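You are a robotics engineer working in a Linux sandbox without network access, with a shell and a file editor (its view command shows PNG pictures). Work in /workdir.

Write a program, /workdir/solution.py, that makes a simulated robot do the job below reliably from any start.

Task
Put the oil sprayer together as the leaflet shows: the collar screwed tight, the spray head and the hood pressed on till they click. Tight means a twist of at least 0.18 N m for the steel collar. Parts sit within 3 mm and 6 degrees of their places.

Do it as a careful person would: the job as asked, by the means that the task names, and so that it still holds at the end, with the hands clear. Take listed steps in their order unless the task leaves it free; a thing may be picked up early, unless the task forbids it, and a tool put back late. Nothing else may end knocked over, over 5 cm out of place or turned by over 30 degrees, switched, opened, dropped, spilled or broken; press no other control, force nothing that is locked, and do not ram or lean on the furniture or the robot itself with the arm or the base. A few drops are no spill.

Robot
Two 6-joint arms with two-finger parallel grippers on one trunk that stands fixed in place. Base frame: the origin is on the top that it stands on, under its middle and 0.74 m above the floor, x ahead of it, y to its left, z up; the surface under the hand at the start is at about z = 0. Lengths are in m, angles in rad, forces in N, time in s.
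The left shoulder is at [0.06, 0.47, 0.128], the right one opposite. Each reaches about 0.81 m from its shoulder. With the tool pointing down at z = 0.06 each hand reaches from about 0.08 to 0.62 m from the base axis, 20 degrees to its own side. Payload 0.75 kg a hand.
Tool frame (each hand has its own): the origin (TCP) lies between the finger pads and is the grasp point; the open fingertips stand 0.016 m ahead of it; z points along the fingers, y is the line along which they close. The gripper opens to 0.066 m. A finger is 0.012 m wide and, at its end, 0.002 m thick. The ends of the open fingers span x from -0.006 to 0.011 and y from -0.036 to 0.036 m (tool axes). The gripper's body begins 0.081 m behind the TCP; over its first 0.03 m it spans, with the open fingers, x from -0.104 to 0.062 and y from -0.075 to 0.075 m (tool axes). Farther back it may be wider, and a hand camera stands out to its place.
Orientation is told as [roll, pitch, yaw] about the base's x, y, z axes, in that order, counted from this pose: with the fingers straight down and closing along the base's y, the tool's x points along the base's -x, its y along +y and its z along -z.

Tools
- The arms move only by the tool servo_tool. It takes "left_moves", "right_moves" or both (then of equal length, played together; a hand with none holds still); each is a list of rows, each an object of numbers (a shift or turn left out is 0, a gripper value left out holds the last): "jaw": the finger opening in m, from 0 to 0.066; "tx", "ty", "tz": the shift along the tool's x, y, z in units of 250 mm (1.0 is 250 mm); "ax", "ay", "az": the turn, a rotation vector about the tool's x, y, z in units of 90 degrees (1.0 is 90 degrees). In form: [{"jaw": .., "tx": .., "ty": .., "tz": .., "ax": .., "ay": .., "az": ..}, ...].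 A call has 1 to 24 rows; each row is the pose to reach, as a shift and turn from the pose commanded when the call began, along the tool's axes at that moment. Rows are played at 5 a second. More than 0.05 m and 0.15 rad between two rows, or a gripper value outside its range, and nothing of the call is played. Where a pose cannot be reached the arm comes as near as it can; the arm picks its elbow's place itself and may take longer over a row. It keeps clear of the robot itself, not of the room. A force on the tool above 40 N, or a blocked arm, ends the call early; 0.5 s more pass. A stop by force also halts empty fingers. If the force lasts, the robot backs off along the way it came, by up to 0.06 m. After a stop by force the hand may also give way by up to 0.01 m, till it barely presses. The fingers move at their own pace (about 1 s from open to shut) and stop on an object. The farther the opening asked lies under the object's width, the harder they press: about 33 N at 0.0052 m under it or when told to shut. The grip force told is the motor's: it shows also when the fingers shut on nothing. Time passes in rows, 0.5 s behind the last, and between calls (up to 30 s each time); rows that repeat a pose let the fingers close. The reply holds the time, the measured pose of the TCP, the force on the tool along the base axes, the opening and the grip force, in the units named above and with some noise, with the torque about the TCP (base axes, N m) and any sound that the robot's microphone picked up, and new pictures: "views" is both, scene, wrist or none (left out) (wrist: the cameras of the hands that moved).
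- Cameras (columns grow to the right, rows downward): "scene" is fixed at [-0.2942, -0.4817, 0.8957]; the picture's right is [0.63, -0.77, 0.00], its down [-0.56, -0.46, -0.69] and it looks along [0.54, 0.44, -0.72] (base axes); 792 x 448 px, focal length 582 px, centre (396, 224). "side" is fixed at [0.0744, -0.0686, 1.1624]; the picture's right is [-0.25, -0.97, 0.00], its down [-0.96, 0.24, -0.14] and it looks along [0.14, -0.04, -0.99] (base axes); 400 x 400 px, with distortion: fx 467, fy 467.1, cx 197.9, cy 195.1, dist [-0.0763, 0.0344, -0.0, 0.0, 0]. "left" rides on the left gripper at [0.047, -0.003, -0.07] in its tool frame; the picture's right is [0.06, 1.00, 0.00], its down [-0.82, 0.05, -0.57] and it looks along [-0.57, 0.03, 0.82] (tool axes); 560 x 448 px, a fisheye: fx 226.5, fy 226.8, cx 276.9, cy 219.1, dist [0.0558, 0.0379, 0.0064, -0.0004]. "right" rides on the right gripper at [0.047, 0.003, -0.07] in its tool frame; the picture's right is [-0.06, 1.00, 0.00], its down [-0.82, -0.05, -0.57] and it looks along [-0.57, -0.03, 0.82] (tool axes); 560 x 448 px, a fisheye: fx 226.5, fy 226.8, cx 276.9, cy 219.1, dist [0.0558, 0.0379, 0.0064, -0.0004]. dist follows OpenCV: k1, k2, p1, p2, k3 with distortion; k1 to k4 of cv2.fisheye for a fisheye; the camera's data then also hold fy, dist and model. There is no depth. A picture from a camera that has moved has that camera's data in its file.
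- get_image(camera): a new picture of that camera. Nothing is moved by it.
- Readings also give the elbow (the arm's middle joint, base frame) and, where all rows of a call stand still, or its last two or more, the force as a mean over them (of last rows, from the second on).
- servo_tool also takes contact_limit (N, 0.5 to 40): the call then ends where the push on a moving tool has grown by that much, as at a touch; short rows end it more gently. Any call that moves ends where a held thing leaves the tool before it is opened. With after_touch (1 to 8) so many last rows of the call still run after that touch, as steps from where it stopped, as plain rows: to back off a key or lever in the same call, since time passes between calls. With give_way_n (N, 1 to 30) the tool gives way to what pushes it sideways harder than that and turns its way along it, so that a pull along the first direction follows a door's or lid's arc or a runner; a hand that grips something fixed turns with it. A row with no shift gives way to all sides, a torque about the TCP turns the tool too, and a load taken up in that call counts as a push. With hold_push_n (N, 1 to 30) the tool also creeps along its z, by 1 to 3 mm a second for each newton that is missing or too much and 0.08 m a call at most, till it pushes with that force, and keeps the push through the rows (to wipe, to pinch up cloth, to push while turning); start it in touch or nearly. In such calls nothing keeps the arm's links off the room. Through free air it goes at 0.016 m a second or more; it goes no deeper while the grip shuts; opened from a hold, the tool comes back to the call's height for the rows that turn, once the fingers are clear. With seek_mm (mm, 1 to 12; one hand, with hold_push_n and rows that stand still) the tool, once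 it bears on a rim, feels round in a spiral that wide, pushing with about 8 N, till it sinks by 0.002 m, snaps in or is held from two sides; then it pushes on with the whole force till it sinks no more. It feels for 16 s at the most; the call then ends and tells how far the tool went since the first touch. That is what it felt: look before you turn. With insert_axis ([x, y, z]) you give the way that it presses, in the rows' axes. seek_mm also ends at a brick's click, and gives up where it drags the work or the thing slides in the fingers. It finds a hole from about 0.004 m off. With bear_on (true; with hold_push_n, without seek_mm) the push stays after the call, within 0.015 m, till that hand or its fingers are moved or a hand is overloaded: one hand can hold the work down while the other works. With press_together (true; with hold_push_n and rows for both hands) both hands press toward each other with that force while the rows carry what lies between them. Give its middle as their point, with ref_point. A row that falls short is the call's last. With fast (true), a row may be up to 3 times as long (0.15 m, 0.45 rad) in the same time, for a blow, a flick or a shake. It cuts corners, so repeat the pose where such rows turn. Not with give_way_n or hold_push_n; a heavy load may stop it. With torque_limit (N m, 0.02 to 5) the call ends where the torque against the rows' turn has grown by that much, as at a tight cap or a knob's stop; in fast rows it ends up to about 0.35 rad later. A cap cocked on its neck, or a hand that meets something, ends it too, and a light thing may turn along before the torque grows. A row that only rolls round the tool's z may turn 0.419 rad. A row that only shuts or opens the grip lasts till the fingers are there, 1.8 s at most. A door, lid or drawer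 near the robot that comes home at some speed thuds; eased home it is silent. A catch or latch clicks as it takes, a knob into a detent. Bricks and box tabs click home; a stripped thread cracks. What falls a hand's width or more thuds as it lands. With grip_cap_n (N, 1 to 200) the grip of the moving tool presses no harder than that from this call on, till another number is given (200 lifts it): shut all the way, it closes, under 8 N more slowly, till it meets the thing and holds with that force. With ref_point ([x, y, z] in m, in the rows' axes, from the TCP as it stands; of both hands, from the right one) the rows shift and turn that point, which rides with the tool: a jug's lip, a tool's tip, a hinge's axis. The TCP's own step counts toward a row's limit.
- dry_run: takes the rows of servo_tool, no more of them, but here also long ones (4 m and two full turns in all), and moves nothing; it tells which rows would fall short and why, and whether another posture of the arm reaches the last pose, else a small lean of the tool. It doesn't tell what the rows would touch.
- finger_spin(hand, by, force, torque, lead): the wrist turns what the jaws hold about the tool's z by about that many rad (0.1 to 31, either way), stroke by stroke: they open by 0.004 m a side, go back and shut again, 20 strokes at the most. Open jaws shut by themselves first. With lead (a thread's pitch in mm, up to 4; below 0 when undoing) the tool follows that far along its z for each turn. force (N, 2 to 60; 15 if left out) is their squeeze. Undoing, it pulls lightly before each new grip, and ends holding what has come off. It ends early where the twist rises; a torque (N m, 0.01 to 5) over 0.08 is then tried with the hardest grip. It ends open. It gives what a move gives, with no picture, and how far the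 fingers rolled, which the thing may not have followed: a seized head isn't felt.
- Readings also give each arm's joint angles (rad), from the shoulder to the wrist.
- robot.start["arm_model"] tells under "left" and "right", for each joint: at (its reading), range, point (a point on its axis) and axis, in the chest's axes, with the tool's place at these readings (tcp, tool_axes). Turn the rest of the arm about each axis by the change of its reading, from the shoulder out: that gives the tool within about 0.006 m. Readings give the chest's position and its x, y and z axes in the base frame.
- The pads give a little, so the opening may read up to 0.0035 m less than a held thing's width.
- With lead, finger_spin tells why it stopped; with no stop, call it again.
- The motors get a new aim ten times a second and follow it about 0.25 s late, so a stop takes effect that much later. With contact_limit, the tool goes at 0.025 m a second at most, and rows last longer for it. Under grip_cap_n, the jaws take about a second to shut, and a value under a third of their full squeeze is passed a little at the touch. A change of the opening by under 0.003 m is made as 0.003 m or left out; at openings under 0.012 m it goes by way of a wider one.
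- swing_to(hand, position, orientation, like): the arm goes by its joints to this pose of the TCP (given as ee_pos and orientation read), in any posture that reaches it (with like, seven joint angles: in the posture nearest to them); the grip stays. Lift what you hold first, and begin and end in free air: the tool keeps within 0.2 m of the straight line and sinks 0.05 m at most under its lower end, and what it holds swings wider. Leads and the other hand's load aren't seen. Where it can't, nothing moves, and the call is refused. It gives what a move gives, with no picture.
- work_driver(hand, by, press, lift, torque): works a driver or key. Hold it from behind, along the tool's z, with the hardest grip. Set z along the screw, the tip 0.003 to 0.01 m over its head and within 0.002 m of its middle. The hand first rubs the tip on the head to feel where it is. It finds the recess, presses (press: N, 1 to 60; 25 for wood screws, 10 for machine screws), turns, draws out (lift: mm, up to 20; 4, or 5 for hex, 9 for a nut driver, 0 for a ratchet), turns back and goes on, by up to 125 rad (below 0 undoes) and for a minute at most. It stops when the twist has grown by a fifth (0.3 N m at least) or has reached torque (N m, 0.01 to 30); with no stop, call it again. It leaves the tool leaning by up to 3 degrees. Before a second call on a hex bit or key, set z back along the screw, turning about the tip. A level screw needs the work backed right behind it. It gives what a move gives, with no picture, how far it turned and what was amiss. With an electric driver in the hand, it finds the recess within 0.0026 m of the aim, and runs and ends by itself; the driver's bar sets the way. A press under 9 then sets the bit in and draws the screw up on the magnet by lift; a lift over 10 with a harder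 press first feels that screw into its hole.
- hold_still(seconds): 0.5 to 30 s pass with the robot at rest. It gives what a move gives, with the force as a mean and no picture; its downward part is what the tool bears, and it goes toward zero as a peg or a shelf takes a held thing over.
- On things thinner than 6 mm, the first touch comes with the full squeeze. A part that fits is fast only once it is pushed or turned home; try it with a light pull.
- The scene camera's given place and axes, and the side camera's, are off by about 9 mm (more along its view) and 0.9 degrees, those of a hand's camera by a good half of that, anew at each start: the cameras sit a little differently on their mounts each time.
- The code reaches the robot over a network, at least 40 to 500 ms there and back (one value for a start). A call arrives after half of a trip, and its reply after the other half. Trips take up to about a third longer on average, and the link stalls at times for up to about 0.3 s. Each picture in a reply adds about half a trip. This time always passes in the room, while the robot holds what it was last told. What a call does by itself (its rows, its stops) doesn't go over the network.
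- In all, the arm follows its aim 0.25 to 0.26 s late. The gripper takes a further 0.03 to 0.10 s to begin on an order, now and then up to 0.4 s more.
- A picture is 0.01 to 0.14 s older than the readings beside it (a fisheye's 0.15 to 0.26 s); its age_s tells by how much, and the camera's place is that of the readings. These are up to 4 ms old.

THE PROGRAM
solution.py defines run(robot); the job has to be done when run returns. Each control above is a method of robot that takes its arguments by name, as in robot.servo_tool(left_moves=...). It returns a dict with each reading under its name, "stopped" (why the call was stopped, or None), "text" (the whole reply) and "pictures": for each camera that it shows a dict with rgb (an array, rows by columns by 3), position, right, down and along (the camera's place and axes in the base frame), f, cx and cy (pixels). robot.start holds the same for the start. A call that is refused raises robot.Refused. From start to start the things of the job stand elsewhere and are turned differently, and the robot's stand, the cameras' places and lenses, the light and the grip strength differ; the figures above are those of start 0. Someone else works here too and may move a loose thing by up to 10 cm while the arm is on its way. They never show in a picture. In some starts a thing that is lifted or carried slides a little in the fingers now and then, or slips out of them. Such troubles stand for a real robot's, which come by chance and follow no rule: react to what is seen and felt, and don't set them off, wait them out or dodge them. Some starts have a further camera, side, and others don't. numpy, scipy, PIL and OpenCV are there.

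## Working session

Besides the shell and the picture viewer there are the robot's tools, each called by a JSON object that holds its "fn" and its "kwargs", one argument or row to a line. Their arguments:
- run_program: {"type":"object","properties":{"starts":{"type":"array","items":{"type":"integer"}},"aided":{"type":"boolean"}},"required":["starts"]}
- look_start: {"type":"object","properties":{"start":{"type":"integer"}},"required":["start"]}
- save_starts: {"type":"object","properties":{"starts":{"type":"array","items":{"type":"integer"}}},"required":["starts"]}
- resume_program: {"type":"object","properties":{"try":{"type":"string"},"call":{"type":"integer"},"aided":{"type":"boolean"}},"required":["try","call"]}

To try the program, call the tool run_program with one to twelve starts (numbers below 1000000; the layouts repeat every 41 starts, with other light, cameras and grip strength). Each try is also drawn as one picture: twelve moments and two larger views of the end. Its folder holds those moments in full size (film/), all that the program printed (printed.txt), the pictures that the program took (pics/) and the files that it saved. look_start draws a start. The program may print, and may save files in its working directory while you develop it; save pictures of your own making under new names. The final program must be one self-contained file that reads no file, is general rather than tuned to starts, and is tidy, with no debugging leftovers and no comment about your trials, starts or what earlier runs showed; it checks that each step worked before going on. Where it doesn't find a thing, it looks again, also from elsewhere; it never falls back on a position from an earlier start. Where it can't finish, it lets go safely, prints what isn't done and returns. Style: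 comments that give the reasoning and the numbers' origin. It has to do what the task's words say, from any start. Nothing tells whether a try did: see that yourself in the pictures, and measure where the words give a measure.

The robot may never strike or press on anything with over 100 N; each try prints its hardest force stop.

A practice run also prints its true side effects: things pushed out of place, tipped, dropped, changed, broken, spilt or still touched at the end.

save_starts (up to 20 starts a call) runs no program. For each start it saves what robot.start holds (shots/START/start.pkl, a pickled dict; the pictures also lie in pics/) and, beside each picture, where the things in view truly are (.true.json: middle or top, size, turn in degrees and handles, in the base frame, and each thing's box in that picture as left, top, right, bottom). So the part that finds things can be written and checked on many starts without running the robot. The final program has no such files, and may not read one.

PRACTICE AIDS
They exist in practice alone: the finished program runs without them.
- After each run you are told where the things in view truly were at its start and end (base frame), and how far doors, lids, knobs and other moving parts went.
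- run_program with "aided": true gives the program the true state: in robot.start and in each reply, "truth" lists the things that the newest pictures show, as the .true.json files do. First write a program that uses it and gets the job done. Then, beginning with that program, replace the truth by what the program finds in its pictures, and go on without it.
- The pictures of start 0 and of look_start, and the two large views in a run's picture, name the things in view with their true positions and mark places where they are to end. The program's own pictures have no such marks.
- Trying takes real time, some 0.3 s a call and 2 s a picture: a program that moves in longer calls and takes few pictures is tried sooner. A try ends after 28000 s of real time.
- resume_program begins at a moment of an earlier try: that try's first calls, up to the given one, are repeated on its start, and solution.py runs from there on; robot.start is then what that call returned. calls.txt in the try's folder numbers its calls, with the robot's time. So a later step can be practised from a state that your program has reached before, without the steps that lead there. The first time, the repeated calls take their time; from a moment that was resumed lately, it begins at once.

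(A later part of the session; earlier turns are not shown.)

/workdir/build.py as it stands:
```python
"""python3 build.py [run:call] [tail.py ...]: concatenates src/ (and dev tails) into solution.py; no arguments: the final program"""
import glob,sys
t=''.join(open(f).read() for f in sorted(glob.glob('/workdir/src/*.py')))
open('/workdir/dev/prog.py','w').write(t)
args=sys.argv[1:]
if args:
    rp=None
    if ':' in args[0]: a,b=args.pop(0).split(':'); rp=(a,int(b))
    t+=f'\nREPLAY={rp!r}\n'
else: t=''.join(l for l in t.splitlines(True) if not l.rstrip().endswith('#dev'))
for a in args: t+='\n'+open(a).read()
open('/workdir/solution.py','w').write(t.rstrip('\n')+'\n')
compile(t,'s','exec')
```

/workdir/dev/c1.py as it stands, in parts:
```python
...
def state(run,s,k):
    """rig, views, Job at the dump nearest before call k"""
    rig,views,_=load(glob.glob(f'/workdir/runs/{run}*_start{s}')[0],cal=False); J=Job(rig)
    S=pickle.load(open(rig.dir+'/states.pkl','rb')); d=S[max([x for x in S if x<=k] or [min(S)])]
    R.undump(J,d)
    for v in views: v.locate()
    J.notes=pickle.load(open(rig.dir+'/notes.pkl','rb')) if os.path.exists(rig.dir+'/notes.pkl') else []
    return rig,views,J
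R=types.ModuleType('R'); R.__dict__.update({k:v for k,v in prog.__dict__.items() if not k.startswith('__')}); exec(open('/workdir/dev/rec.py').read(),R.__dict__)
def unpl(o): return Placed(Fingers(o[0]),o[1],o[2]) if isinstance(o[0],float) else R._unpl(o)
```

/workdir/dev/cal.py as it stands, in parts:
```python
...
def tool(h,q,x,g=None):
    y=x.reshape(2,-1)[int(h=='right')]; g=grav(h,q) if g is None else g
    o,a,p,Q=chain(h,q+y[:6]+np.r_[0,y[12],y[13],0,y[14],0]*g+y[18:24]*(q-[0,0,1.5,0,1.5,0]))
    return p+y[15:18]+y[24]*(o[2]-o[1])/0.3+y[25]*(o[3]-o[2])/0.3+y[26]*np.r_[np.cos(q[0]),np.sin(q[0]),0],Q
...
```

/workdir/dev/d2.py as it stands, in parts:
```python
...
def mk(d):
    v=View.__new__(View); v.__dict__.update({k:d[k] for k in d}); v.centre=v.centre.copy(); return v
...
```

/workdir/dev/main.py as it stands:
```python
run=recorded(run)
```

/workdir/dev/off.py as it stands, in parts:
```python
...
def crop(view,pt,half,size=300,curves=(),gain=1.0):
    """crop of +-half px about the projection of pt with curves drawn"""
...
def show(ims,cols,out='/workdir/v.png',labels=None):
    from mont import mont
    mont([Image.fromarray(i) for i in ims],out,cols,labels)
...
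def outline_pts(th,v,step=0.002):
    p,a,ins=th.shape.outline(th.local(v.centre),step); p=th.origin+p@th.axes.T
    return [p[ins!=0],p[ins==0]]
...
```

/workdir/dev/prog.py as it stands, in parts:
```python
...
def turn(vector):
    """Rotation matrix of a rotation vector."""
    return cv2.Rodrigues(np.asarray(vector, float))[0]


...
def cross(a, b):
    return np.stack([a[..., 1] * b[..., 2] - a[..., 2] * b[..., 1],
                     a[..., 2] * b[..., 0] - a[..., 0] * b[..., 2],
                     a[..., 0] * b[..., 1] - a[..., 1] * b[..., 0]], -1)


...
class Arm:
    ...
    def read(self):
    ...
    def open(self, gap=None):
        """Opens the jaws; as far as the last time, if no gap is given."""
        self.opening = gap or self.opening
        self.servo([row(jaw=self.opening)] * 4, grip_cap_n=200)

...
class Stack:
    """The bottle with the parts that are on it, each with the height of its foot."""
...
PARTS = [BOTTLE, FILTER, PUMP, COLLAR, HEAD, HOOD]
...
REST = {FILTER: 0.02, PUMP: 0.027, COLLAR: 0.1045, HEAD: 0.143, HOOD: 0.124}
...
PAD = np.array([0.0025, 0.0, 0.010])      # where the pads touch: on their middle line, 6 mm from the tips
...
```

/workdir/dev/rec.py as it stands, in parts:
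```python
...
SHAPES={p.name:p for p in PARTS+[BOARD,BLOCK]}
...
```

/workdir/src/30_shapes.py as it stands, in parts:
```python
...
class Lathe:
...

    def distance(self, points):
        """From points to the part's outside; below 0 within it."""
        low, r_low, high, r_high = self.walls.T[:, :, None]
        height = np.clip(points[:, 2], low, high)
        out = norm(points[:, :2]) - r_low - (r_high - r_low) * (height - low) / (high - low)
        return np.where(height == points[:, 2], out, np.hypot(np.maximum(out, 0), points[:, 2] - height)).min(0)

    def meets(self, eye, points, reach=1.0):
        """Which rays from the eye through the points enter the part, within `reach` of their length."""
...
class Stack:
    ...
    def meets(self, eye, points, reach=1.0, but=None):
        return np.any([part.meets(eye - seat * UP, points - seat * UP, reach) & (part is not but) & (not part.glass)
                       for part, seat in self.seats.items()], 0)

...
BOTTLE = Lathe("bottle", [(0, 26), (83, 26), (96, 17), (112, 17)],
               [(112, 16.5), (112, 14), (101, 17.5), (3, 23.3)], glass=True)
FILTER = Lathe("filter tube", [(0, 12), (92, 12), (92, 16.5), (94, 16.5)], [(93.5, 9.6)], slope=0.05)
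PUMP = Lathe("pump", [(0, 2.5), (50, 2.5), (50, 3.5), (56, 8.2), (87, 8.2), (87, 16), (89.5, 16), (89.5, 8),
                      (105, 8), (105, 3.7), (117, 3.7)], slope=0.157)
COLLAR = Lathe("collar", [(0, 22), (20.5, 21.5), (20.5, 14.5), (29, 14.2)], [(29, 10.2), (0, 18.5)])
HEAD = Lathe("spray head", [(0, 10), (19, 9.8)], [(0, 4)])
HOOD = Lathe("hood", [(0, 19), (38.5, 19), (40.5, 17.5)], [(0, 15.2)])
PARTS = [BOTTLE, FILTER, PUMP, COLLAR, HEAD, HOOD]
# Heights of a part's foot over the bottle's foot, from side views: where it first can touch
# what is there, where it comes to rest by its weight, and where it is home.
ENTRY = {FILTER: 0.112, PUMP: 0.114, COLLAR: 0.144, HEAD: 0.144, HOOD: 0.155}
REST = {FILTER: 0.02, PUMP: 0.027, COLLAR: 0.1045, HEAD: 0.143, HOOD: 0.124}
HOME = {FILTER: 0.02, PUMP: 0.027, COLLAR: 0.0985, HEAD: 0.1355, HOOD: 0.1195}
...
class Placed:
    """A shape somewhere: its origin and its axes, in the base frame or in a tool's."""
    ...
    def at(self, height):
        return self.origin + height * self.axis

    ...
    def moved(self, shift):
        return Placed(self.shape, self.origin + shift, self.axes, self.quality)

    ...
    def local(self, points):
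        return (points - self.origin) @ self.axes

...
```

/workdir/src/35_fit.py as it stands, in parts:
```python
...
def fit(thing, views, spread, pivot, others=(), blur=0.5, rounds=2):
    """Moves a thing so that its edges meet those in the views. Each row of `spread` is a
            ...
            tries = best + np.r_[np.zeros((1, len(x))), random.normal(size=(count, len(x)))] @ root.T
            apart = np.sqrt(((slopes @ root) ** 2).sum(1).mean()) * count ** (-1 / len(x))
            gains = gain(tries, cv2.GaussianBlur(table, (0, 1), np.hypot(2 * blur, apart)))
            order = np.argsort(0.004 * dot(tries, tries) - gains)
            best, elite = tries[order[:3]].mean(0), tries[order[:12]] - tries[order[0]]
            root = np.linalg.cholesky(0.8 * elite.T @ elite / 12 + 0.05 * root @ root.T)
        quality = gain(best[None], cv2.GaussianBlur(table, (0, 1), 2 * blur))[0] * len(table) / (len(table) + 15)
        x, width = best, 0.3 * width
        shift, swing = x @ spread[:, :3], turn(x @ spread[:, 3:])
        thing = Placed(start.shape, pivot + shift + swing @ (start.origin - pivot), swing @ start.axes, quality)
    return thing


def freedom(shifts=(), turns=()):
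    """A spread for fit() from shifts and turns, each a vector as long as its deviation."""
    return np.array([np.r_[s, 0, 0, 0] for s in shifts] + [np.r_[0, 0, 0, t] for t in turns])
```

```bash
cd /workdir && ls dev dev/sv && cat dev/c1.py dev/d2.py dev/d6.py dev/off.py dev/o.sh dev/t11.py
```

```text
dev:
__pycache__
a.txt
a1.py
a10.py
a2.py
a3.py
a4.py
a5.py
a6.py
a7.py
a8.py
a9.py
b.txt
b1.py
b2.py
b3.py
b4.py
b5.py
b6.py
b7.py
b8.py
b9.py
base.py
c1.py
c2.py
c3.py
c4.py
c5.py
c6.py
c7.py
c8.py
cal.py
calls.pkl
cam.py
cands0.pkl
cands1.pkl
d1.py
d10.py
d11.py
d12.py
d13.py
d14.py
d15.py
d2.py
d3.py
d4.py
d5.py
d6.py
d7.py
d8.py
d9.py
fits.pkl
kin.py
lay41.py
m0.pkl
m16.pkl
m8.pkl
main.py
o.sh
off.py
p0.pkl
p16.pkl
p8.pkl
play.py
plot.py
prog.py
rec.py
sfm0.py
sfm1.py
sfm2.py
sv
t1.py
t10.py
t11.py
t2.py
t3.py
t4.py
t5.py
t6.py
t7.py
t8.py
t9.py
t_survey.py
t_util.py
watch23.pkl
wedge.npy

dev/sv:
100_175.pkl
102_124.pkl
102_162.pkl
102_373.pkl
102_86.pkl
103_143.pkl
103_327.pkl
105_247.pkl
107_169.pkl
107_285.pkl
107_437.pkl
108_150.pkl
109_278.pkl
111_101.pkl
112_306.pkl
114_217.pkl
114_257.pkl
114_297.pkl
114_341.pkl
114_389.pkl
114_429.pkl
114_469.pkl
114_513.pkl
114_561.pkl
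116_162.pkl
116_237.pkl
116_382.pkl
from off import *
import types
def state(run,s,k):
    """rig, views, Job at the dump nearest before call k"""
    rig,views,_=load(glob.glob(f'/workdir/runs/{run}*_start{s}')[0],cal=False); J=Job(rig)
    S=pickle.load(open(rig.dir+'/states.pkl','rb')); d=S[max([x for x in S if x<=k] or [min(S)])]
    R.undump(J,d)
    for v in views: v.locate()
    J.notes=pickle.load(open(rig.dir+'/notes.pkl','rb')) if os.path.exists(rig.dir+'/notes.pkl') else []
    return rig,views,J
R=types.ModuleType('R'); R.__dict__.update({k:v for k,v in prog.__dict__.items() if not k.startswith('__')}); exec(open('/workdir/dev/rec.py').read(),R.__dict__)
def unpl(o): return Placed(Fingers(o[0]),o[1],o[2]) if isinstance(o[0],float) else R._unpl(o)
from c1 import *
W=pickle.load(open('/workdir/dev/watch23.pkl','rb'))
def mk(d):
    v=View.__new__(View); v.__dict__.update({k:d[k] for k in d}); v.centre=v.centre.copy(); return v
def finger_pts(f,n=6,F=None):
    F=F or FINGER; out=[]
    for side in (1,-1):
        c=np.array([[[x,side*(y+f.shape.gap/2),z] for x in xs for y in ys] for z,*xs,ys in F])
        out.append(np.concatenate([np.linspace(a,b,n).reshape(-1,3) for a,b in zip(c,c[1:])]))
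    return [f.origin+p@f.axes.T for p in out]
def up(im): return im[::-1,::-1].copy()
if __name__=='__main__':
    ims=[];lab=[]
    for r in W:
        if r['name']==sys.argv[1] and len(r['views'])==2:
            for d in r['views']:
                v=mk(d); f=unpl(d['fingers']); c=f.origin
                e=unit(f.local(v.centre))
                ims.append(up(crop(v,c-0.005*f.axis,227*0.05/norm(v.centre-c),390,finger_pts(f) if len(sys.argv)>3 else (),1.6))); lab.append(f"{r['start']} {r['k']} az {np.degrees(np.arctan2(e[1],e[0])):.0f} z {e[2]:.1f}")
    a=int(sys.argv[2]); show(ims[a:a+12],4,labels=lab[a:a+12]); print(len(ims))
from d2 import *
def redo(r,prev=None):
    """the new watch on a recorded one; prev=(bottle shift, load) of the watch before"""
    n=len(r['views']); doubt=0.003 if n==2 else 0.001
    f=unpl(r['fingers']); place,axes=f.origin,f.axes; bottle=unpl(r['bottle']); held=unpl(r['was'])
    if prev: bottle=bottle.moved(prev[0]); held=prev[1].carried(place,axes)
    views=[]
    for d in r['views']:
        v=mk(d); v.centre=v.centre+bottle.origin-d['sight'][1]; views.append(v)
    across=cross(unit((bottle.origin-views[0].centre)*[1,1,0]),UP); level=[doubt*across,doubt*cross(across,UP)][:n]
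    pad=place+axes@PAD
    sf=fit(f,views,freedom(level+[doubt*UP]),pad,[held]); shift=place-sf.origin
    for v in views: v.centre=v.centre+shift
    b2=bottle.moved(shift); X,Y,Z=axes.T
    seen=fit(held,views,freedom([doubt/2*X,doubt/8*Y,doubt*2/3*Z],[3*doubt*X,12*doubt*Y]),pad,[f,b2])
    return views,f,b2,seen,shift+(prev[0] if prev else 0),sf.quality
if __name__=='__main__':
    ims=[];lab=[];prev=None;last=None
    for r in W:
        if r['name']!=sys.argv[1]: continue
        key=r['start']; n=len(r['views'])
        views,f,b,seen,shift,q=redo(r,prev if key==last else None); load=seen.gripped(f.origin,f.axes); prev=(shift,load); last=key
        old=unpl(r['seen']); ob=unpl(r['bottle'])
        print(r['start'],r['k'],n,'qf %.2f q %.2f (old %.2f)'%(q,seen.quality,old.quality),'bottle',np.round(shift*1000,1),'foot in tool',np.round(load.origin*1000,1),'axis',np.round(np.degrees(load.axis[:2]),1),'new-old',np.round(((seen.origin-b.origin)-(old.origin-ob.origin))*1000,1))
        if n==2:
            for v in views:
                ims.append(up(crop(v,seen.at(seen.shape.length/4),227*(seen.shape.radius+0.016)/norm(v.centre-seen.origin),390,[np.concatenate(outline_pts(seen,v,0.002)),np.concatenate(outline_pts(b,v,0.002)),np.concatenate(outline_pts(f,v,0.003))],1.3))); lab.append(f"{r['start']} {r['k']} {seen.quality:.2f}")
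    show(ims[:12],4,labels=lab[:12]); show(ims[12:24],4,labels=lab[12:24],out='/workdir/v2.png')
import sys,pickle,json,glob,os,re
sys.path.insert(0,'/workdir/dev'); sys.path.insert(0,'/workdir')
from prog import *
import prog; prog.say=print; prog.note=prog.st=prog.dump=lambda *a,**k:None
from PIL import Image
np.set_printoptions(precision=4,suppress=True,linewidth=200)
class Fake:
    def __init__(s,start): s.start=start
def truth(start):
    d={}
    for f in glob.glob(f'/workdir/shots/{start if start<60 else start%41}/pics/*.true.json'):
        for t in json.load(open(f))['things']: d[t['name'].split()[-1]]=t
    return d
def load(run,ncal=20,cal=True,cache=True):
    if not run.startswith('/'): run=glob.glob(f'/workdir/runs/{run}*')[0]
    log=pickle.load(open(run+'/log.pkl','rb'))
    if isinstance(log[0],dict): log=[('x',{},r) for r in log]
    if 'arm_model' not in log[0][2]: log.insert(0,('start',{},pickle.load(open('/workdir/shots/'+run.split('start')[-1]+'/start.pkl','rb'))))
    rig=Rig(Fake(log[0][2])); views=[]
    for k,(n,kw,r) in enumerate(log[1:],1):
        if 'left_ee_pos' in r:
            rig.reply=r
            for a in rig.arms: a.read()
        for a in rig.arms:
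            if a.name in r.get('pictures',{}):
                v=View(a,r['pictures'][a.name]); v.k=k; v.both=[(b.q.copy(),b.gap) for b in rig.arms]; views.append(v)
    pts=None
    if cal:
        f=run+'/cal.pkl'
        if cache and os.path.exists(f):
            st,pts=pickle.load(open(f,'rb'))
            for a,s in zip(rig.arms,st): a.errors,a.mount=s
        else:
            pts=calibrate(rig.arms,views[:ncal]); pickle.dump(([(a.errors,a.mount) for a in rig.arms],pts),open(f,'wb'))
        for v in views: v.locate()
    rig.log=log; rig.start=int(run.split('start')[-1]); rig.dir=run
    return rig,views,pts
def circle(c,r,axis=UP,n=48):
    axis=unit(np.asarray(axis,float)); a=unit(cross(axis,np.array([0.3,0.9,0.1]))); b=cross(axis,a); t=np.linspace(0,2*np.pi,n+1)[:,None]
    return np.asarray(c)+r*(a*np.cos(t)+b*np.sin(t))
def crop(view,pt,half,size=300,curves=(),gain=1.0):
    """crop of +-half px about the projection of pt with curves drawn"""
    c=view.project(np.asarray(pt,float)); s=size/(2*half)
    M=np.array([[s,0,size/2-0.5-s*c[0]],[0,s,size/2-0.5-s*c[1]]])
    im=cv2.warpAffine(view.rgb,M,(size,size),flags=cv2.INTER_CUBIC)
    if gain!=1: im=np.clip(im*float(gain),0,255).astype('u1')
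    cols=[(255,0,0),(0,0,255),(0,200,0),(255,0,255),(0,200,200)]
    for k,cu in enumerate(curves):
        p=view.project(cu)*s+M[:,2]
        for x in p: cv2.circle(im,(int(x[0]*16),int(x[1]*16)),10,cols[k%5],-1,cv2.LINE_AA,4)
    return im
def show(ims,cols,out='/workdir/v.png',labels=None):
    from mont import mont
    mont([Image.fromarray(i) for i in ims],out,cols,labels)
def rect(view,o,ex,ey,xr,yr,s=4,step=10,gain=1.0,gamma=1.0,curves=()):
    """picture on the plane o+x*ex+y*ey (mm ranges), s px per mm"""
    x=np.arange(xr[0]*s,xr[1]*s)/s; y=np.arange(yr[0]*s,yr[1]*s)/s
    P=view.project(o+x[None,:,None]/1000*ex+y[:,None,None]/1000*ey).astype('f4')
    im=cv2.remap(view.rgb,P[...,0],P[...,1],cv2.INTER_CUBIC)
    im=np.clip(255*(im/255.*gain)**gamma,0,255).astype('u1')
    if step:
        for gx in range(int(np.ceil(xr[0]/step))*step,int(xr[1]),step):
            cv2.putText(im,str(gx),(int((gx-xr[0])*s)-8,im.shape[0]-4),0,0.33,(255,255,0))
            for gy in range(int(np.ceil(yr[0]/step))*step,int(yr[1]),step):
                cv2.circle(im,(int((gx-xr[0])*s),int((gy-yr[0])*s)),1,(255,0,0) if gx and gy else (0,255,255),-1)
        for gy in range(int(np.ceil(yr[0]/step))*step,int(yr[1]),step): cv2.putText(im,str(gy),(0,int((gy-yr[0])*s)+3),0,0.33,(255,255,0))
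    return im
def other_pose(rig,v):
    i=1-rig.arms.index(v.arm); return rig.arms[i].pose(v.both[i][0])
NAMES=dict(bottle=BOTTLE,tube=FILTER,pump=PUMP,collar=COLLAR,head=HEAD,hood=HOOD)
def true_pose(t,part):
    c=np.array(t['centre']); tilt=t['tilt']
    if part is PUMP and tilt>45: return [resting(part,LYING,np.r_[c[:2],0.012],np.radians(t['yaw'])+k*np.pi/2) for k in range(4)]
    axes=ry(np.pi if tilt>135 else 0)
    return [Placed(part,c-part.length/2*axes[:,2],axes)]
def best_views(views,p,n=8):
    sc=[sample(v.free,v.project(p)[None,None])[0,0]/norm(v.centre-p) for v in views]
    return [views[i] for i in np.argsort(sc)[::-1][:n] if sc[i]>0]
def outline_pts(th,v,step=0.002):
    p,a,ins=th.shape.outline(th.local(v.centre),step); p=th.origin+p@th.axes.T
    return [p[ins!=0],p[ins==0]]
def draw(th,v,size=200,half=None):
    L=getattr(th.shape,'length',0.15); c=th.at(L/2) if hasattr(th.shape,'length') else th.origin
    d=norm(c-v.centre); half=half or 227*(0.55*np.hypot(L,2*getattr(th.shape,'radius',0.03))+0.006)/d
    return crop(v,c,half,size,outline_pts(th,v,half*d/227/14))
SURV=[0,1,6,9,10,14,15,26,27,28,34,38]
def surv(s): return load(f'/workdir/runs/010_start{s}')
#!/bin/bash
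# o.sh RUN START [from] [to]
cat /workdir/runs/$1*_start$2/out.txt | sed 's/np.float64//g; s/array//g; s/  */ /g' | grep -v "lookouts\|#[0-9]* servo_tool stopped=None" | awk -v a=${3:-0} -v b=${4:-9999} '{k=$1; gsub(/[\[\]]/,"",k); if (k+0==0 || (k+0>=a && k+0<=b)) print}' | cut -c1-${W:-150}
exec(open('/workdir/dev/t10.py').read().split('@recorded')[0])
def untwist(J,arm,by=-0.5):
    p,a=arm.pose(); c=arm.load.carried(p,a).origin
    for s in (0.33,0.66,1): arm.line(c+rz(by*s)@(p-c)+0.0015*s*UP,rz(by*s)@a,0.004)
    arm.line(c+rz(by)@(p-c)+0.015*UP,rz(by)@a,0.004); say('lifted',arm.force); arm.line(p+0.016*UP,a,0.004)
@recorded
def run(robot):
    J=Job(Rig(robot)); restore(J)
    arm,lookouts=prepare(J); dump(J)
    for o,how in [((0,0),'line'),((3,0),'seek'),((0,-3),'seek'),((-3,0),'seek'),((0,3),'seek'),((2,0),'line'),((-2,0),'line'),((0,2),'line'),((0,-2),'line')]:
        lookouts=lookouts[::-1]; align(J,arm,lookouts)
        arm.line(*J.aimed(arm,0.136),0.004); arm.line(*shifted(J,arm,0.121,o),0.004); arm.settle(*shifted(J,arm,0.120,o),arm.load.origin,0.0006)
        a=where(J,arm); t=J.rig.reply['time_s']
        if how=='seek':
            ax=arm.pose()[1].T@-UP
            r=J.rig.call('servo_tool',**{arm.name+'_moves':[row()]*4},hold_push_n=4,insert_axis=ax.tolist(),seek_mm=4)
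            say(r['text'][:r['text'].find('time_s')],r['text'][r['text'].find('chest axes')+60:])
        else: arm.line(*shifted(J,arm,0.1045,o),0.003); r=J.rig.reply
        say('RESULT',how,o,a,'->',where(J,arm),arm.force,r['stopped'],round(r['time_s']-t,1))
        if J.foot(arm)<0.109: untwist(J,arm)
        arm.line(*J.aimed(arm,0.156),0.006)
```

```bash
cd /workdir && cat dev/t10.py 2>/dev/null | head -80; ls -t dev | head -20; df -h /workdir; free -m
```

```text
class Low(Stack):
    def outline(s,eye,step):
        p,a,i=BOTTLE.outline(eye,step); k=~s.meets(eye,p)&(p[:,2]>0.06); return p[k],a[k],i[k]
def where(J,arm): return np.round(J.things[BOTTLE].local(arm.load.carried(*arm.pose()).origin)*1000,1)
def prepare(J):
    carry=J.mounting(J.things[COLLAR]); arm=carry.arm
    J.take(carry); lookouts=J.bring(carry); return arm,lookouts
def align(J,arm,lookouts):
    J.watch(arm,lookouts,0.003); b=J.things[BOTTLE]
    g=fit(Placed(Low(b.shape.seats),b.origin,b.axes),J.last_views,freedom(0.0012*np.eye(3)[:2]),b.at(0.112))
    say('glass',g.quality,(g.origin-b.origin)*1000,'tilt in tool',np.degrees(arm.load.axis[:2])); J.things[BOTTLE]=b.moved(g.origin-b.origin)
def shifted(J,arm,h,o):
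    p,a=J.aimed(arm,h); return p+np.r_[o,0]/1000,a
@recorded
def run(robot):
    J=Job(Rig(robot)); restore(J)
    arm,lookouts=prepare(J); align(J,arm,lookouts)
    arm.line(*J.aimed(arm,0.148),0.004); arm.line(*J.aimed(arm,0.136),0.003); arm.line(*J.aimed(arm,0.121),0.004)
    for o in [(0,0),(1,0),(-1,0),(0,1),(0,-1),(2,0),(-2,0),(0,2),(0,-2),(3,0),(-3,0),(0,3),(0,-3)]:
        arm.line(*shifted(J,arm,0.121,o),0.004); arm.settle(*shifted(J,arm,0.120,o),arm.load.origin,0.0006)
        a=where(J,arm)
        ax=arm.pose()[1].T@-UP
        r=J.rig.call('servo_tool',**{arm.name+'_moves':[row()]*12},hold_push_n=2,insert_axis=ax.tolist())
        say(o,a,'->',where(J,arm),arm.force,r['stopped'],r['time_s']); 
        if o==(0,0): say(r['text'])
        arm.line(*shifted(J,arm,0.121,o),0.004)
    arm.line(*J.aimed(arm,0.156),0.006); align(J,arm,lookouts[::-1])
sv
d15.py
d14.py
d13.py
prog.py
t11.py
t10.py
d12.py
d11.py
d10.py
d9.py
d8.py
calls.pkl
d7.py
d6.py
d5.py
wedge.npy
d4.py
d3.py
d2.py
Filesystem      Size  Used Avail Use% Mounted on
/dev/vda        252G  6.0G   76G   8% /
               total        used        free      shared  buff/cache   available
Mem:            3984         351        2455          13        1406        3633
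Swap:              0           0           0
```

```bash
cd /workdir && python3 - <<'E'
import re
p='src/30_shapes.py'; s=open(p).read()
a=s.index("# Heights of a part's foot over the bottle's foot"); b=s.index('REST = {')
s=s[:a]+'''CAPS = (HEAD, HOOD)
# Heights of a part's foot over the bottle's foot, from side views: where it meets an edge
# that it has to pass, where it comes to rest by its weight, and where it is home.
EDGES = {FILTER: [0.112], PUMP: [0.114, 0.064], COLLAR: [0.144, 0.1165], HEAD: [0.144], HOOD: [0.155, 0.1275]}
ENTRY = {part: edges[0] for part, edges in EDGES.items()}
'''+s[b:]
s=s.replace('''    def distance(self, points):
        return self.shape.distance(self.local(points))
''','''    def swung(self, swing, pivot):
        return Placed(self.shape, pivot + turn(swing) @ (self.origin - pivot), turn(swing) @ self.axes, self.quality)

    def distance(self, points):
        return self.shape.distance(self.local(points))
''')
open(p,'w').write(s)
p='src/35_fit.py'; s=open(p).read()
s=s.replace('''        shift, swing = x @ spread[:, :3], turn(x @ spread[:, 3:])
        thing = Placed(start.shape, pivot + shift + swing @ (start.origin - pivot), swing @ start.axes, quality)
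    return thing''','''        thing = start.swung(x @ spread[:, 3:], pivot).moved(x @ spread[:, :3])
    return Placed(thing.shape, thing.origin, thing.axes, quality)''')
open(p,'w').write(s)
E
python3 build.py dev/rec.py dev/main.py; cat > dev/e1.py <<'E'
from d2 import *
# multi-start over swings, on recorded two-view watches
def prep(r):
    f=unpl(r['fingers']); bottle=unpl(r['bottle']); held=unpl(r['was']); views=[]
    for d in r['views']:
        v=mk(d); v.centre=v.centre+bottle.origin-d['sight'][1]; views.append(v)
    return f,bottle,held,views
if __name__=='__main__':
  for r in W:
    if len(r['views'])!=2: continue
    f,bottle,held,views=prep(r); place,axes=f.origin,f.axes; pad=place+axes@PAD; doubt=0.003
    shifts=doubt*np.eye(3)
    if held.shape.length<0.05:
        miss=place-fit(f,views,freedom(shifts),pad,[held]).origin; bottle=bottle.moved(miss)
        for v in views: v.centre=v.centre+miss
        shifts=doubt*(axes*[0.5,0.12,0.7]).T
    out=[]
    for sw in (0,0.12,-0.12,0.25,-0.25):
        s=fit(held.swung(sw*axes[:,1],pad),views,freedom(shifts,[3*doubt*axes[:,0],12*doubt*axes[:,1]]),pad,[f,bottle])
        out.append('%.2f/%+3.0f'%(s.quality,np.degrees(cross(held.axis,s.axis)@axes[:,1])))
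    extra=''
    if held.shape is COLLAR:
        class Low(Stack):
            def outline(s,eye,step):
                p,a,i=BOTTLE.outline(eye,step); k=~s.meets(eye,p)&(p[:,2]>0.06); return p[k],a[k],i[k]
        g=fit(Placed(Low(bottle.shape.seats),bottle.origin,bottle.axes),views,freedom(0.0012*np.eye(3)[:2]),bottle.at(0.112))
        h=fit(Placed(BOTTLE,bottle.origin,bottle.axes),views,freedom(0.0012*np.eye(3)[:2]),bottle.at(0.112),[bottle])
        extra='glass %.2f %s  %.2f %s'%(g.quality,np.round((g.origin-bottle.origin)[:2]*1000,1),h.quality,np.round((h.origin-bottle.origin)[:2]*1000,1))
    print(r['start'],r['k'],r['name'][:6].ljust(6),'sight',[round(float(d['sight'][3]),2) for d in r['views']],*out,extra)
E
cd dev && time python3 e1.py
```

```text
106 81 filter sight [0.19, 0.13] 0.15/ +0 0.08/ +6 0.08/ -6 0.05/+14 0.07/-15 
106 109 pump   sight [0.12, 0.14] 0.19/ +0 0.19/ +1 0.08/ -5 0.07/+10 0.03/-15 
106 138 collar sight [0.12, 0.14] 0.27/ +1 0.24/ +2 0.27/ +1 0.06/+10 0.06/-11 glass 0.09 [1.7 1. ]  0.05 [1.6 0.9]
106 221 spray  sight [0.15, 0.16] 0.15/ -1 0.13/+10 0.15/ -4 0.14/+12 0.13/ -8 
106 254 hood   sight [0.17, 0.19] 0.34/ +0 0.34/ +3 0.33/ -0 0.22/ +6 0.20/ -3 
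107 86 filter sight [0.17, 0.27] 0.17/ +0 0.11/ +4 0.15/ -3 0.08/+13 0.09/-13 
107 113 pump   sight [0.16, 0.12] 0.18/ -2 0.10/ +2 0.18/ -2 0.05/+13 0.07/-15 
107 188 collar sight [0.18, 0.16] 0.19/ -2 0.16/ +5 0.19/ -3 0.12/+11 0.04/-14 glass 0.17 [0.3 1.2]  0.18 [0.3 1.2]
107 199 collar sight [0.19, 0.2] 0.11/ -0 0.10/ +3 0.18/ -7 0.08/+10 0.17/ -8 glass 0.18 [-0.1  0.7]  0.18 [-0.1  0.7]
107 215 collar sight [0.19, 0.16] 0.14/ -0 0.14/ +4 0.18/ -6 0.13/ +8 0.17/ -9 glass 0.16 [0.3 1.5]  0.18 [0.3 1.5]
107 228 collar sight [0.18, 0.19] 0.30/ -0 0.17/ +8 0.30/ -1 0.17/ +9 0.06/-13 glass 0.17 [0.3 1.5]  0.20 [0.3 1.5]
107 305 collar sight [0.18, 0.17] 0.22/ +2 0.17/ +4 0.22/ -3 0.13/+12 0.08/-12 glass 0.18 [0.5 1.1]  0.17 [0.5 1.1]
107 377 spray  sight [0.15, 0.15] 0.19/ -0 0.14/ +6 0.18/ -2 0.11/ +9 0.08/-12 
107 459 hood   sight [0.11, 0.06] 0.24/ +2 0.18/ +2 0.19/ -2 0.07/+11 0.04/-11 
108 83 filter sight [0.1, 0.17] 0.17/ -0 0.11/ +7 0.12/ -5 0.12/+15 0.06/-14 
108 91 filter sight [0.15, 0.08] 0.19/ +1 0.14/ +2 0.18/ -0 0.12/+14 0.12/-12 
108 169 pump   sight [0.15, 0.16] 0.27/ +2 0.27/ +2 0.23/ +1 0.11/ +9 0.04/-12 
108 197 collar sight [0.15, 0.23] 0.31/ -1 0.21/ +5 0.33/ -2 0.19/ +9 0.31/ -2 glass 0.15 [ 1.7 -3.2]  0.07 [ 0.6 -0.6]
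108 287 spray  sight [0.13, 0.13] 0.17/ -1 0.20/ +6 0.16/ -4 0.18/ +8 0.14/ -9 
108 320 hood   sight [0.14, 0.17] 0.29/ -1 0.17/ +3 0.28/ -2 0.11/+10 0.09/-11 
109 80 filter sight [0.22, 0.31] 0.16/ -1 0.16/ +7 0.15/ -3 0.12/+11 0.08/-12 
109 115 pump   sight [0.12, 0.19] 0.24/ +1 0.16/ +4 0.23/ +0 0.14/ +9 0.07/-11 
109 142 collar sight [0.19, 0.18] 0.18/ +2 0.18/ +3 0.16/ -1 0.11/+14 0.05/-15 glass 0.14 [-0. -0.]  0.13 [ 0.  -0.3]
109 221 spray  sight [0.11, 0.15] 0.19/ +1 0.18/ +7 0.18/ -3 0.17/+11 0.09/-12 
109 296 hood   sight [0.17, 0.14] 0.23/ +0 0.21/ +5 0.20/ -4 0.10/+11 0.09/-12 
110 65 filter sight [0.18, 0.13] 0.19/ +1 0.15/ +4 0.19/ -1 0.11/+14 0.12/-14 
110 95 pump   sight [0.1, 0.15] 0.24/ -0 0.24/ -0 0.23/ -1 0.05/+12 0.11/ -8 
110 126 collar sight [0.2, 0.15] 0.18/ -1 0.17/ +4 0.18/ -2 0.10/+15 0.05/-10 glass 0.10 [0.2 0.4]  0.11 [0.2 0.2]
110 238 spray  sight [0.16, 0.17] 0.23/ +2 0.18/ +6 0.20/ -4 0.13/+11 0.10/-11 
110 268 hood   sight [0.19, 0.16] 0.31/ +0 0.26/ +3 0.31/ +0 0.17/ +7 0.04/-12 
111 138 filter sight [0.25, 0.21] 0.18/ -3 0.07/ +7 0.18/ -4 0.06/+13 0.16/ -7 
111 167 pump   sight [0.09, 0.13] 0.25/ -1 0.24/ -1 0.24/ -1 0.04/+13 0.06/-10 
111 198 collar sight [0.17, 0.2] 0.27/ -0 0.27/ +0 0.27/ -1 0.07/+13 0.09/-13 glass 0.10 [ 0.4 -0.7]  0.10 [ 0.1 -0.3]
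111 271 spray  sight [0.18, 0.18] 0.23/ +1 0.20/ +2 0.21/ -1 0.14/+10 0.10/-11 
111 300 hood   sight [0.18, 0.19] 0.32/ +1 0.32/ +1 0.31/ +0 0.08/+12 0.06/-12 
112 83 filter sight [0.14, 0.19] 0.17/ +1 0.12/ +7 0.13/ -6 0.12/+11 0.12/-12 
112 116 pump   sight [0.16, 0.2] 0.18/ -2 0.12/ +3 0.18/ -2 0.04/+12 0.03/-14 
112 149 collar sight [0.09, 0.12] 0.16/ -2 0.16/ +2 0.14/ -5 0.06/+10 0.12/-12 glass 0.12 [0. 0.]  0.12 [-0.  0.]
112 222 spray  sight [0.1, 0.14] 0.22/ -0 0.26/ +1 0.20/ -9 0.09/+13 0.20/-10 
112 248 hood   sight [0.12, 0.16] 0.22/ +0 0.21/ +1 0.24/ -1 0.10/+13 0.07/-13 
114 79 filter sight [0.11, 0.16] 0.21/ +0 0.12/ +5 0.21/ -1 0.09/+13 0.10/-12 
114 88 filter sight [0.16, 0.12] 0.18/ +0 0.11/ +5 0.18/ -1 0.07/+15 0.10/-12 
114 121 pump   sight [0.11, 0.15] 0.20/ -7 0.05/ +5 0.22/ -8 0.05/+13 0.18/ -9 
114 151 collar sight [0.16, 0.17] 0.23/ +0 0.14/ +6 0.22/ -0 0.13/+12 0.06/-14 glass 0.09 [0.9 1.1]  0.11 [1.2 0.8]
114 162 collar sight [0.16, 0.16] 0.13/ +6 0.19/+10 0.11/ -5 0.20/+11 0.06/-12 glass 0.10 [0.5 0.5]  0.10 [0.6 0.6]
115 66 filter sight [0.17, 0.17] 0.13/ +0 0.11/ +5 0.12/ -4 0.04/+13 0.03/-15 
115 95 pump   sight [0.15, 0.12] 0.23/ +1 0.22/ +1 0.10/ -5 0.08/+11 0.05/-15 
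115 127 collar sight [0.14, 0.17] 0.25/ -2 0.22/ +1 0.25/ -2 0.06/+13 0.14/ -6 glass 0.15 [0.5 1.8]  0.20 [0.6 1.9]
115 202 spray  sight [0.21, 0.21] 0.13/ -2 0.10/ +5 0.14/ -7 0.09/+15 0.08/-12 
115 229 hood   sight [0.2, 0.12] 0.28/ -1 0.24/ +4 0.27/ -1 0.12/ +9 0.22/ -3 
116 86 filter sight [0.18, 0.23] 0.17/ +0 0.12/ +4 0.16/ -1 0.11/+15 0.08/-13 
116 99 filter sight [0.21, 0.18] 0.13/ -0 0.10/ +7 0.13/ -1 0.10/+15 0.09/-14 
116 109 filter sight [0.18, 0.25] 0.16/ +0 0.07/ +6 0.08/ -6 0.05/+14 0.07/-15 
116 181 pump   sight [0.12, 0.14] 0.15/ +1 0.15/ +1 0.09/ -4 0.06/+10 0.04/-11 
116 256 collar sight [0.17, 0.15] 0.24/ +1 0.23/ +2 0.24/ -2 0.10/ +9 0.05/-12 glass 0.15 [ 0.7 -0.1]  0.15 [0.6 0.2]
116 327 spray  sight [0.16, 0.15] 0.18/ +1 0.16/ +4 0.12/ -4 0.09/+15 0.09/-17 
116 400 hood   sight [0.15, 0.14] 0.37/ -0 0.36/ -0 0.36/ -1 0.17/ +6 0.07/-15 
117 85 filter sight [0.21, 0.16] 0.14/ +0 0.14/ +5 0.14/ -7 0.11/+11 0.12/-13 
117 119 pump   sight [0.12, 0.1] 0.18/ +2 0.18/ +2 0.11/ -3 0.06/+12 0.02/-13 
117 146 collar sight [0.14, 0.2] 0.26/ +1 0.27/ +1 0.25/ -1 0.12/ +8 0.09/-10 glass 0.11 [ 0.2 -0.5]  0.11 [ 0.2 -0.5]
117 224 spray  sight [0.17, 0.13] 0.24/ +1 0.24/ +3 0.20/ -4 0.14/+10 0.13/-14 
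117 252 hood   sight [0.12, 0.13] 0.34/ +1 0.33/ +1 0.33/ +0 0.22/ +5 0.17/ -4 
real	0m7.333s
user	0m13.804s
sys	0m0.195s
```

```bash
cd /workdir && W=170 dev/o.sh 022 100 | sed -n 1,80p
```

```text
[46] search hood merit 0.499 ('standing', ([ 0.3588, -0.2884, 0.0326]), 0.48)
[46] search spray head merit 0.635 ('standing', ([ 0.2177, -0.0416, 0.0221]), 0.46)
[46] search filter tube merit 0.452 ('standing', ([ 0.3658, -0.007 , 0.0609]), 0.39)
[46] search bottle merit 0.057 ('standing', ([ 0.269 , -0.1004, 0.0687]), 0.13)
[46] search pump merit 0.268 ('lying', ([ 0.3842, -0.1497, 0.0248]), 0.38)
[46] search collar merit 0.167 ('standing', ([ 0.3735, -0.2202, 0.028 ]), 0.23)
[46] bottle [((15.4), ([0.2102, 0.0207])), ((15.4), ([0.2102, 0.0607])), ((16.3), ([0.2097, 0.099 ])), ((16.8), ([ 0.2813, -0.0678]))]
[46] move bottle cost 0.8 right 0.1035 [-0.1736 0. -0.9848] to [0.2102 0.0607 0.1258]
[49] down bottle q 0.18 [-0.6 -0.1 0.9] tilt 0.0
[51] down bottle q 0.18 [-0.4 -0.2 0.5] tilt 0.0
[54] gripped right p [ 268.2 -100.3 127. ] gap 33.3
[61] set bottle q 0.16 [-0.6 0.5 -0.8] tilt 0.0
[61] mount filter tube cost 1.8 left 0.087 [-0.342 0. -0.9397]
[67] down filter tube q 0.43 [0.5 0.2 0.1] tilt 0.0
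[69] down filter tube q 0.42 [-0.3 0.1 -0. ] tilt 0.0
[74] gripped left p [365.7 -6.2 111.6] gap 30.6
[83] watch2 bottle q 0.15 [-0.4 -0.8 0. ] tilt 0.0
[83] watch2 filter tube q 0.18 [ 1.5 0.2 -2.1] tilt 0.1
[86] watch1 bottle q 0.14 [0.2 0.3 0.4] tilt 0.0
[86] watch1 filter tube q 0.17 [ 0. -0. 0.8] tilt 0.0
[86] off 0.2
[87] lower 0.10400000000000001 [ 0.3139 0.3484 103.1339] [-0.5 -1. -0.9]
[88] lower 0.045000000000000005 [-0.0988 -1.1371 44.7008] [ 1.7 -5.7 1.5]
[89] lower 0.035 [ 0.015 0.148 34.8549] [ 2.1 -7.5 3.2]
[92] confirm filter tube q 0.15 [-0.6 -1.1 -0.5] tilt 0.0
[92] mount pump cost 3.8 right 0.099 [ 0.9397 0. -0.342 ]
[96] down pump q 0.43 [ 0.4 0.3 -2.1] tilt 2.8
[98] down pump q 0.40 [0.2 0.1 0.1] tilt 0.1
[102] gripped right p [ 424.3 -141. 42.3] gap 14.4
[113] watch2 bottle q 0.15 [-1. -0.1 1.5] tilt 0.0
[113] watch2 pump q 0.20 [ 0.2 -3.1 -2.1] tilt 2.5
[115] watch1 bottle q 0.18 [0. 0. 0.] tilt 0.0
[115] watch1 pump q 0.24 [-0.3 1.2 1.1] tilt 0.7
[115] off 0.7
[116] lower 0.10600000000000001 [ 0.373 0.2521 106.4974] [3.2 2.1 0.3]
[117] lower 0.038 [-1.5822 0.2419 37.8618] [-1.9 -2.6 -1. ]
[118] lower 0.028 [ 0.9205 0.4981 28.0084] [ 1.1 3.6 -0.4]
[121] confirm pump q 0.23 [1. 0.6 0.1] tilt 0.0
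[121] mount collar cost 2.3 right 0.0095 [ 0.1736 0. -0.9848]
[127] down collar q 0.02 [-1.5 -1. -0.6] tilt 0.0
[129] down collar q 0.01 [-0.3 -0.6 -0. ] tilt 0.0
[132] gripped right p [ 372.9 -217.5 30.9] gap 0.0
[132] TROUBLE the collar is not between the fingers
[175] search hood merit 0.464 ('standing', ([ 0.3588, -0.2885, 0.0327]), 0.48)
[175] search spray head merit 0.575 ('standing', ([ 0.2176, -0.0419, 0.022 ]), 0.48)
[175] search bottle merit 0.165 ('standing', ([0.21 , 0.0604, 0.0856]), 0.22)
[175] search collar merit 0.160 ('standing', ([ 0.3108, -0.2148, 0.0277]), 0.21)
[175] bottle [((13.2), ([0.2106, 0.0176])), ((12.7), ([0.2113, 0.0578])), ((13.3), ([0.2113, 0.0978])), ((14.8), ([ 0.2802, -0.0693]))]
[175] move bottle cost 0.7 left 0.1035 [ 0. 0. -1.] to [0.2113 0.0578 0.1255]
[178] down bottle q 0.24 [-0.2 -0.5 1. ] tilt 0.0
[180] down bottle q 0.20 [-0. 0.1 0.1] tilt 0.0
[182] gripped left p [210.9 57.5 128.3] gap 32.4
[189] set bottle q 0.23 [0.4 0.6 1.8] tilt 0.0
[189] mount collar cost 2.4 right 0.0095 [-0.1736 0. -0.9848]
[194] down collar q 0.21 [0.2 0.3 0.2] tilt 0.0
[196] down collar q 0.25 [0. 0. 0.4] tilt 0.0
[200] gripped right p [ 310.8 -215.1 33.8] gap 42.9
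[210] watch2 bottle q 0.15 [-1.2 0.6 1.8] tilt 0.0
[210] watch2 collar q 0.27 [-0.6 -0.3 -0.5] tilt 0.5
[216] settle failed [ 0.0313 -0.4809 -1.3497 -19.3578 -1.8899 0.4745]
[217] watch1 bottle q 0.18 [ 0. 0. -0.] tilt 0.0
[217] watch1 collar q 0.31 [0. 0. 0.3] tilt 0.1
[217] off 0.8
[218] lower 0.13599999999999998 [ 0.3338 -0.2166 131.4371] [-0.8 -3.6 -4. ]
[219] lower 0.11449999999999999 [ -0.3258 0.1265 111.2212] [ 7. 21.2 5.9]
[220] lower 0.1045 [ -0.5204 0.7266 107.312 ] [ 0.4 5.1 -0.4]
[223] confirm collar q 0.17 [-0.8 -0.4 0.3] tilt 0.0
[223] screw cost 3.2 left [0.2078 0.0575 0.0842] [ 0.3619 0.9308 -0.0508]
[231] holds right p [207.4 56.5 82.7] gap 50.1
[233] down bottle q 0.15 [-0.7 -0.4 1.9] tilt 0.0
[235] down bottle q 0.18 [-0. 0.1 0.8] tilt 0.0
[239] stroke turned 2.39 twist 0.09 gap 42.0 [208.1769 61.1953 141.2266] False
[242] stroke turned 4.77 twist 0.03 gap 43.2 [207.3997 60.2696 139.6449] False
[245] stroke turned 7.17 twist 0.1 gap 42.0 [208.0831 61.091 138.4175] False
[248] stroke turned 9.56 twist 0.16 gap 42.9 [208.5972 61.1786 136.717 ] False
[251] stroke turned 11.95 twist 0.04 gap 42.3 [208.5137 61.2835 135.9272] False
[254] #254 servo_tool stopped=stopped in row 10 (left hand): the torque grew by the amount asked; the commanded pose is now the measured one {'stopped in row 10 (left han
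[254] stroke turned 12.71 twist -0.13 gap 42.6 [207.8937 60.8941 135.3117] True
[255] twist 0.26
[256] twist 0.41
```

```bash
cd /workdir && cat dev/d15.py dev/d14.py | head -70
```

```text
"""saves the later surveys (views, state before, state after)"""
from c1 import *
import gc
os.makedirs('/workdir/dev/sv',exist_ok=True)
for d in sorted(glob.glob('/workdir/runs/02[23]_start*')):
    run,s=os.path.basename(d).split('_start')
    if not os.path.exists(d+'/log.pkl'): continue
    L=open(d+'/out.txt').read().splitlines()
    tr=[(int(l[1:l.index(']')]),l) for l in L if 'TROUBLE' in l]; ks=sorted({int(l[1:l.index(']')]) for l in L if '] search ' in l})
    if len(ks)<2: continue
    rig,views,J=state(run,s,9999); S=pickle.load(open(d+'/states.pkl','rb'))
    for k in ks[1:]:
        t=max([x for x in tr if x[0]<k]); vs=[v for v in views if t[0]<v.k<=k][-20:]
        print(run,s,k,len(vs),t[1],'| seats',S[t[0]]['extra']['seats'])
        pickle.dump(dict(views=[dict(k=v.k,rgb=v.rgb,focal=v.focal,middle=v.middle,dist=v.dist,gap=v.gap,tcp=v.tcp,tool=v.tool,centre=v.centre,axes=v.axes) for v in vs],before=S[t[0]],after=S.get(k),start=dict(rig.log[0][2],pictures={}),why=t[1]),open(f'sv/{s}_{k}.pkl','wb'))
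    del rig,views,J; gc.collect()
"""later surveys: merits of all ways for parts that are absent from the table"""
from c1 import *
import gc
def surveys(views):
    ks=[v.k for v in views]; out=[]; i=0
    while i<len(views):
        j=i
        while j+1<len(views) and views[j+1].k-views[j].k<=4 and j-i<19 and views[j+1].gap>0.06: j+=1
        if j-i>=17 and views[i].gap>0.06: out.append(views[i:j+1]); i=j+1
        else: i+=1
    return out
if __name__=='__main__':
  for run,s in [('022',x) for x in range(100,106)]+[('023',x) for x in (107,108,109,111,112,114,116)]:
    try: rig,views,J=state(run,s,9999)
    except Exception as e: print(run,s,e); continue
    print(run,s,[(g[0].k,g[-1].k,len(g)) for g in surveys(views)],sorted(pickle.load(open(rig.dir+'/states.pkl','rb'))))
    del rig,views,J; gc.collect()
```

```bash
cd /workdir/dev && cat > e2.py <<'E'
from c1 import *
import gc
ims=[];lab=[]
for s in range(100,106):
    rig,views,J=state('022',s,9999)
    for n in J.notes:
        if n[1]!='confirm': continue
        k=n[0]; v=[v for v in views if v.k<=k][-1]; part=R.SHAPES[n[2]]; was=unpl(n[4])
        seats={p:h for p,h in was.shape.seats.items() if p is not BOTTLE} if isinstance(was.shape,Stack) else None
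        if seats is None: print('?',was.shape.name); continue
        def q(part,seats,h):
            below=Placed(Stack({p:x for p,x in seats.items() if p is not part}),was.origin,was.axes)
            t=Placed(part,was.at(h),was.axes)
            f=fit(t,[v],freedom(np.diag([0.002,0.002,0.001])),t.middle,[below])
            return f
        f=q(part,seats,seats[part]); i=PARTS.index(part)
        g=q(PARTS[i+1],seats,REST[PARTS[i+1]]) if i<5 else None
        whole=fit(was,[v],freedom(np.diag([0.002,0.002,0.001])),was.middle)
        print(s,k,part.name[:6].ljust(6),v.arm.name,'lean %.0f'%np.degrees(np.arccos(-v.tool[2,2])),'alone %.2f'%f.quality,np.round((f.origin-was.at(seats[part]))*1000,1),'stack %.2f'%whole.quality,'next absent %.2f'%(g.quality if g else 0))
        if s<102: ims.append(crop(v,was.at(0.11),90,300,outline_pts(f,v,0.003))); lab.append(f'{s} {part.name}')
    del rig,views,J; gc.collect()
show(ims,5,labels=lab)
E
python3 e2.py
```

```text
? filter tube
? pump
? collar
? spray head
? hood
? filter tube
? pump
? collar
? spray head
? hood
? filter tube
? pump
? collar
? spray head
? hood
? filter tube
? pump
? collar
? spray head
? hood
? filter tube
? pump
? collar
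? spray head
? hood
? filter tube
? pump
? collar
? spray head
? hoodTraceback (most recent call last):
  File "/workdir/dev/e2.py", line 22, in <module>
    show(ims,5,labels=lab)
    ~~~~^^^^^^^^^^^^^^^^^^
  File "/workdir/dev/off.py", line 54, in show
    mont([Image.fromarray(i) for i in ims],out,cols,labels)
    ~~~~^^^^^^^^^^^^^^^^^^^^^^^^^^^^^^^^^^^^^^^^^^^^^^^^^^^
  File "/workdir/mont.py", line 5, in mont
    w=max(i.width for i in ims);h=max(i.height for i in ims)
ValueError: max() iterable argument is empty
```

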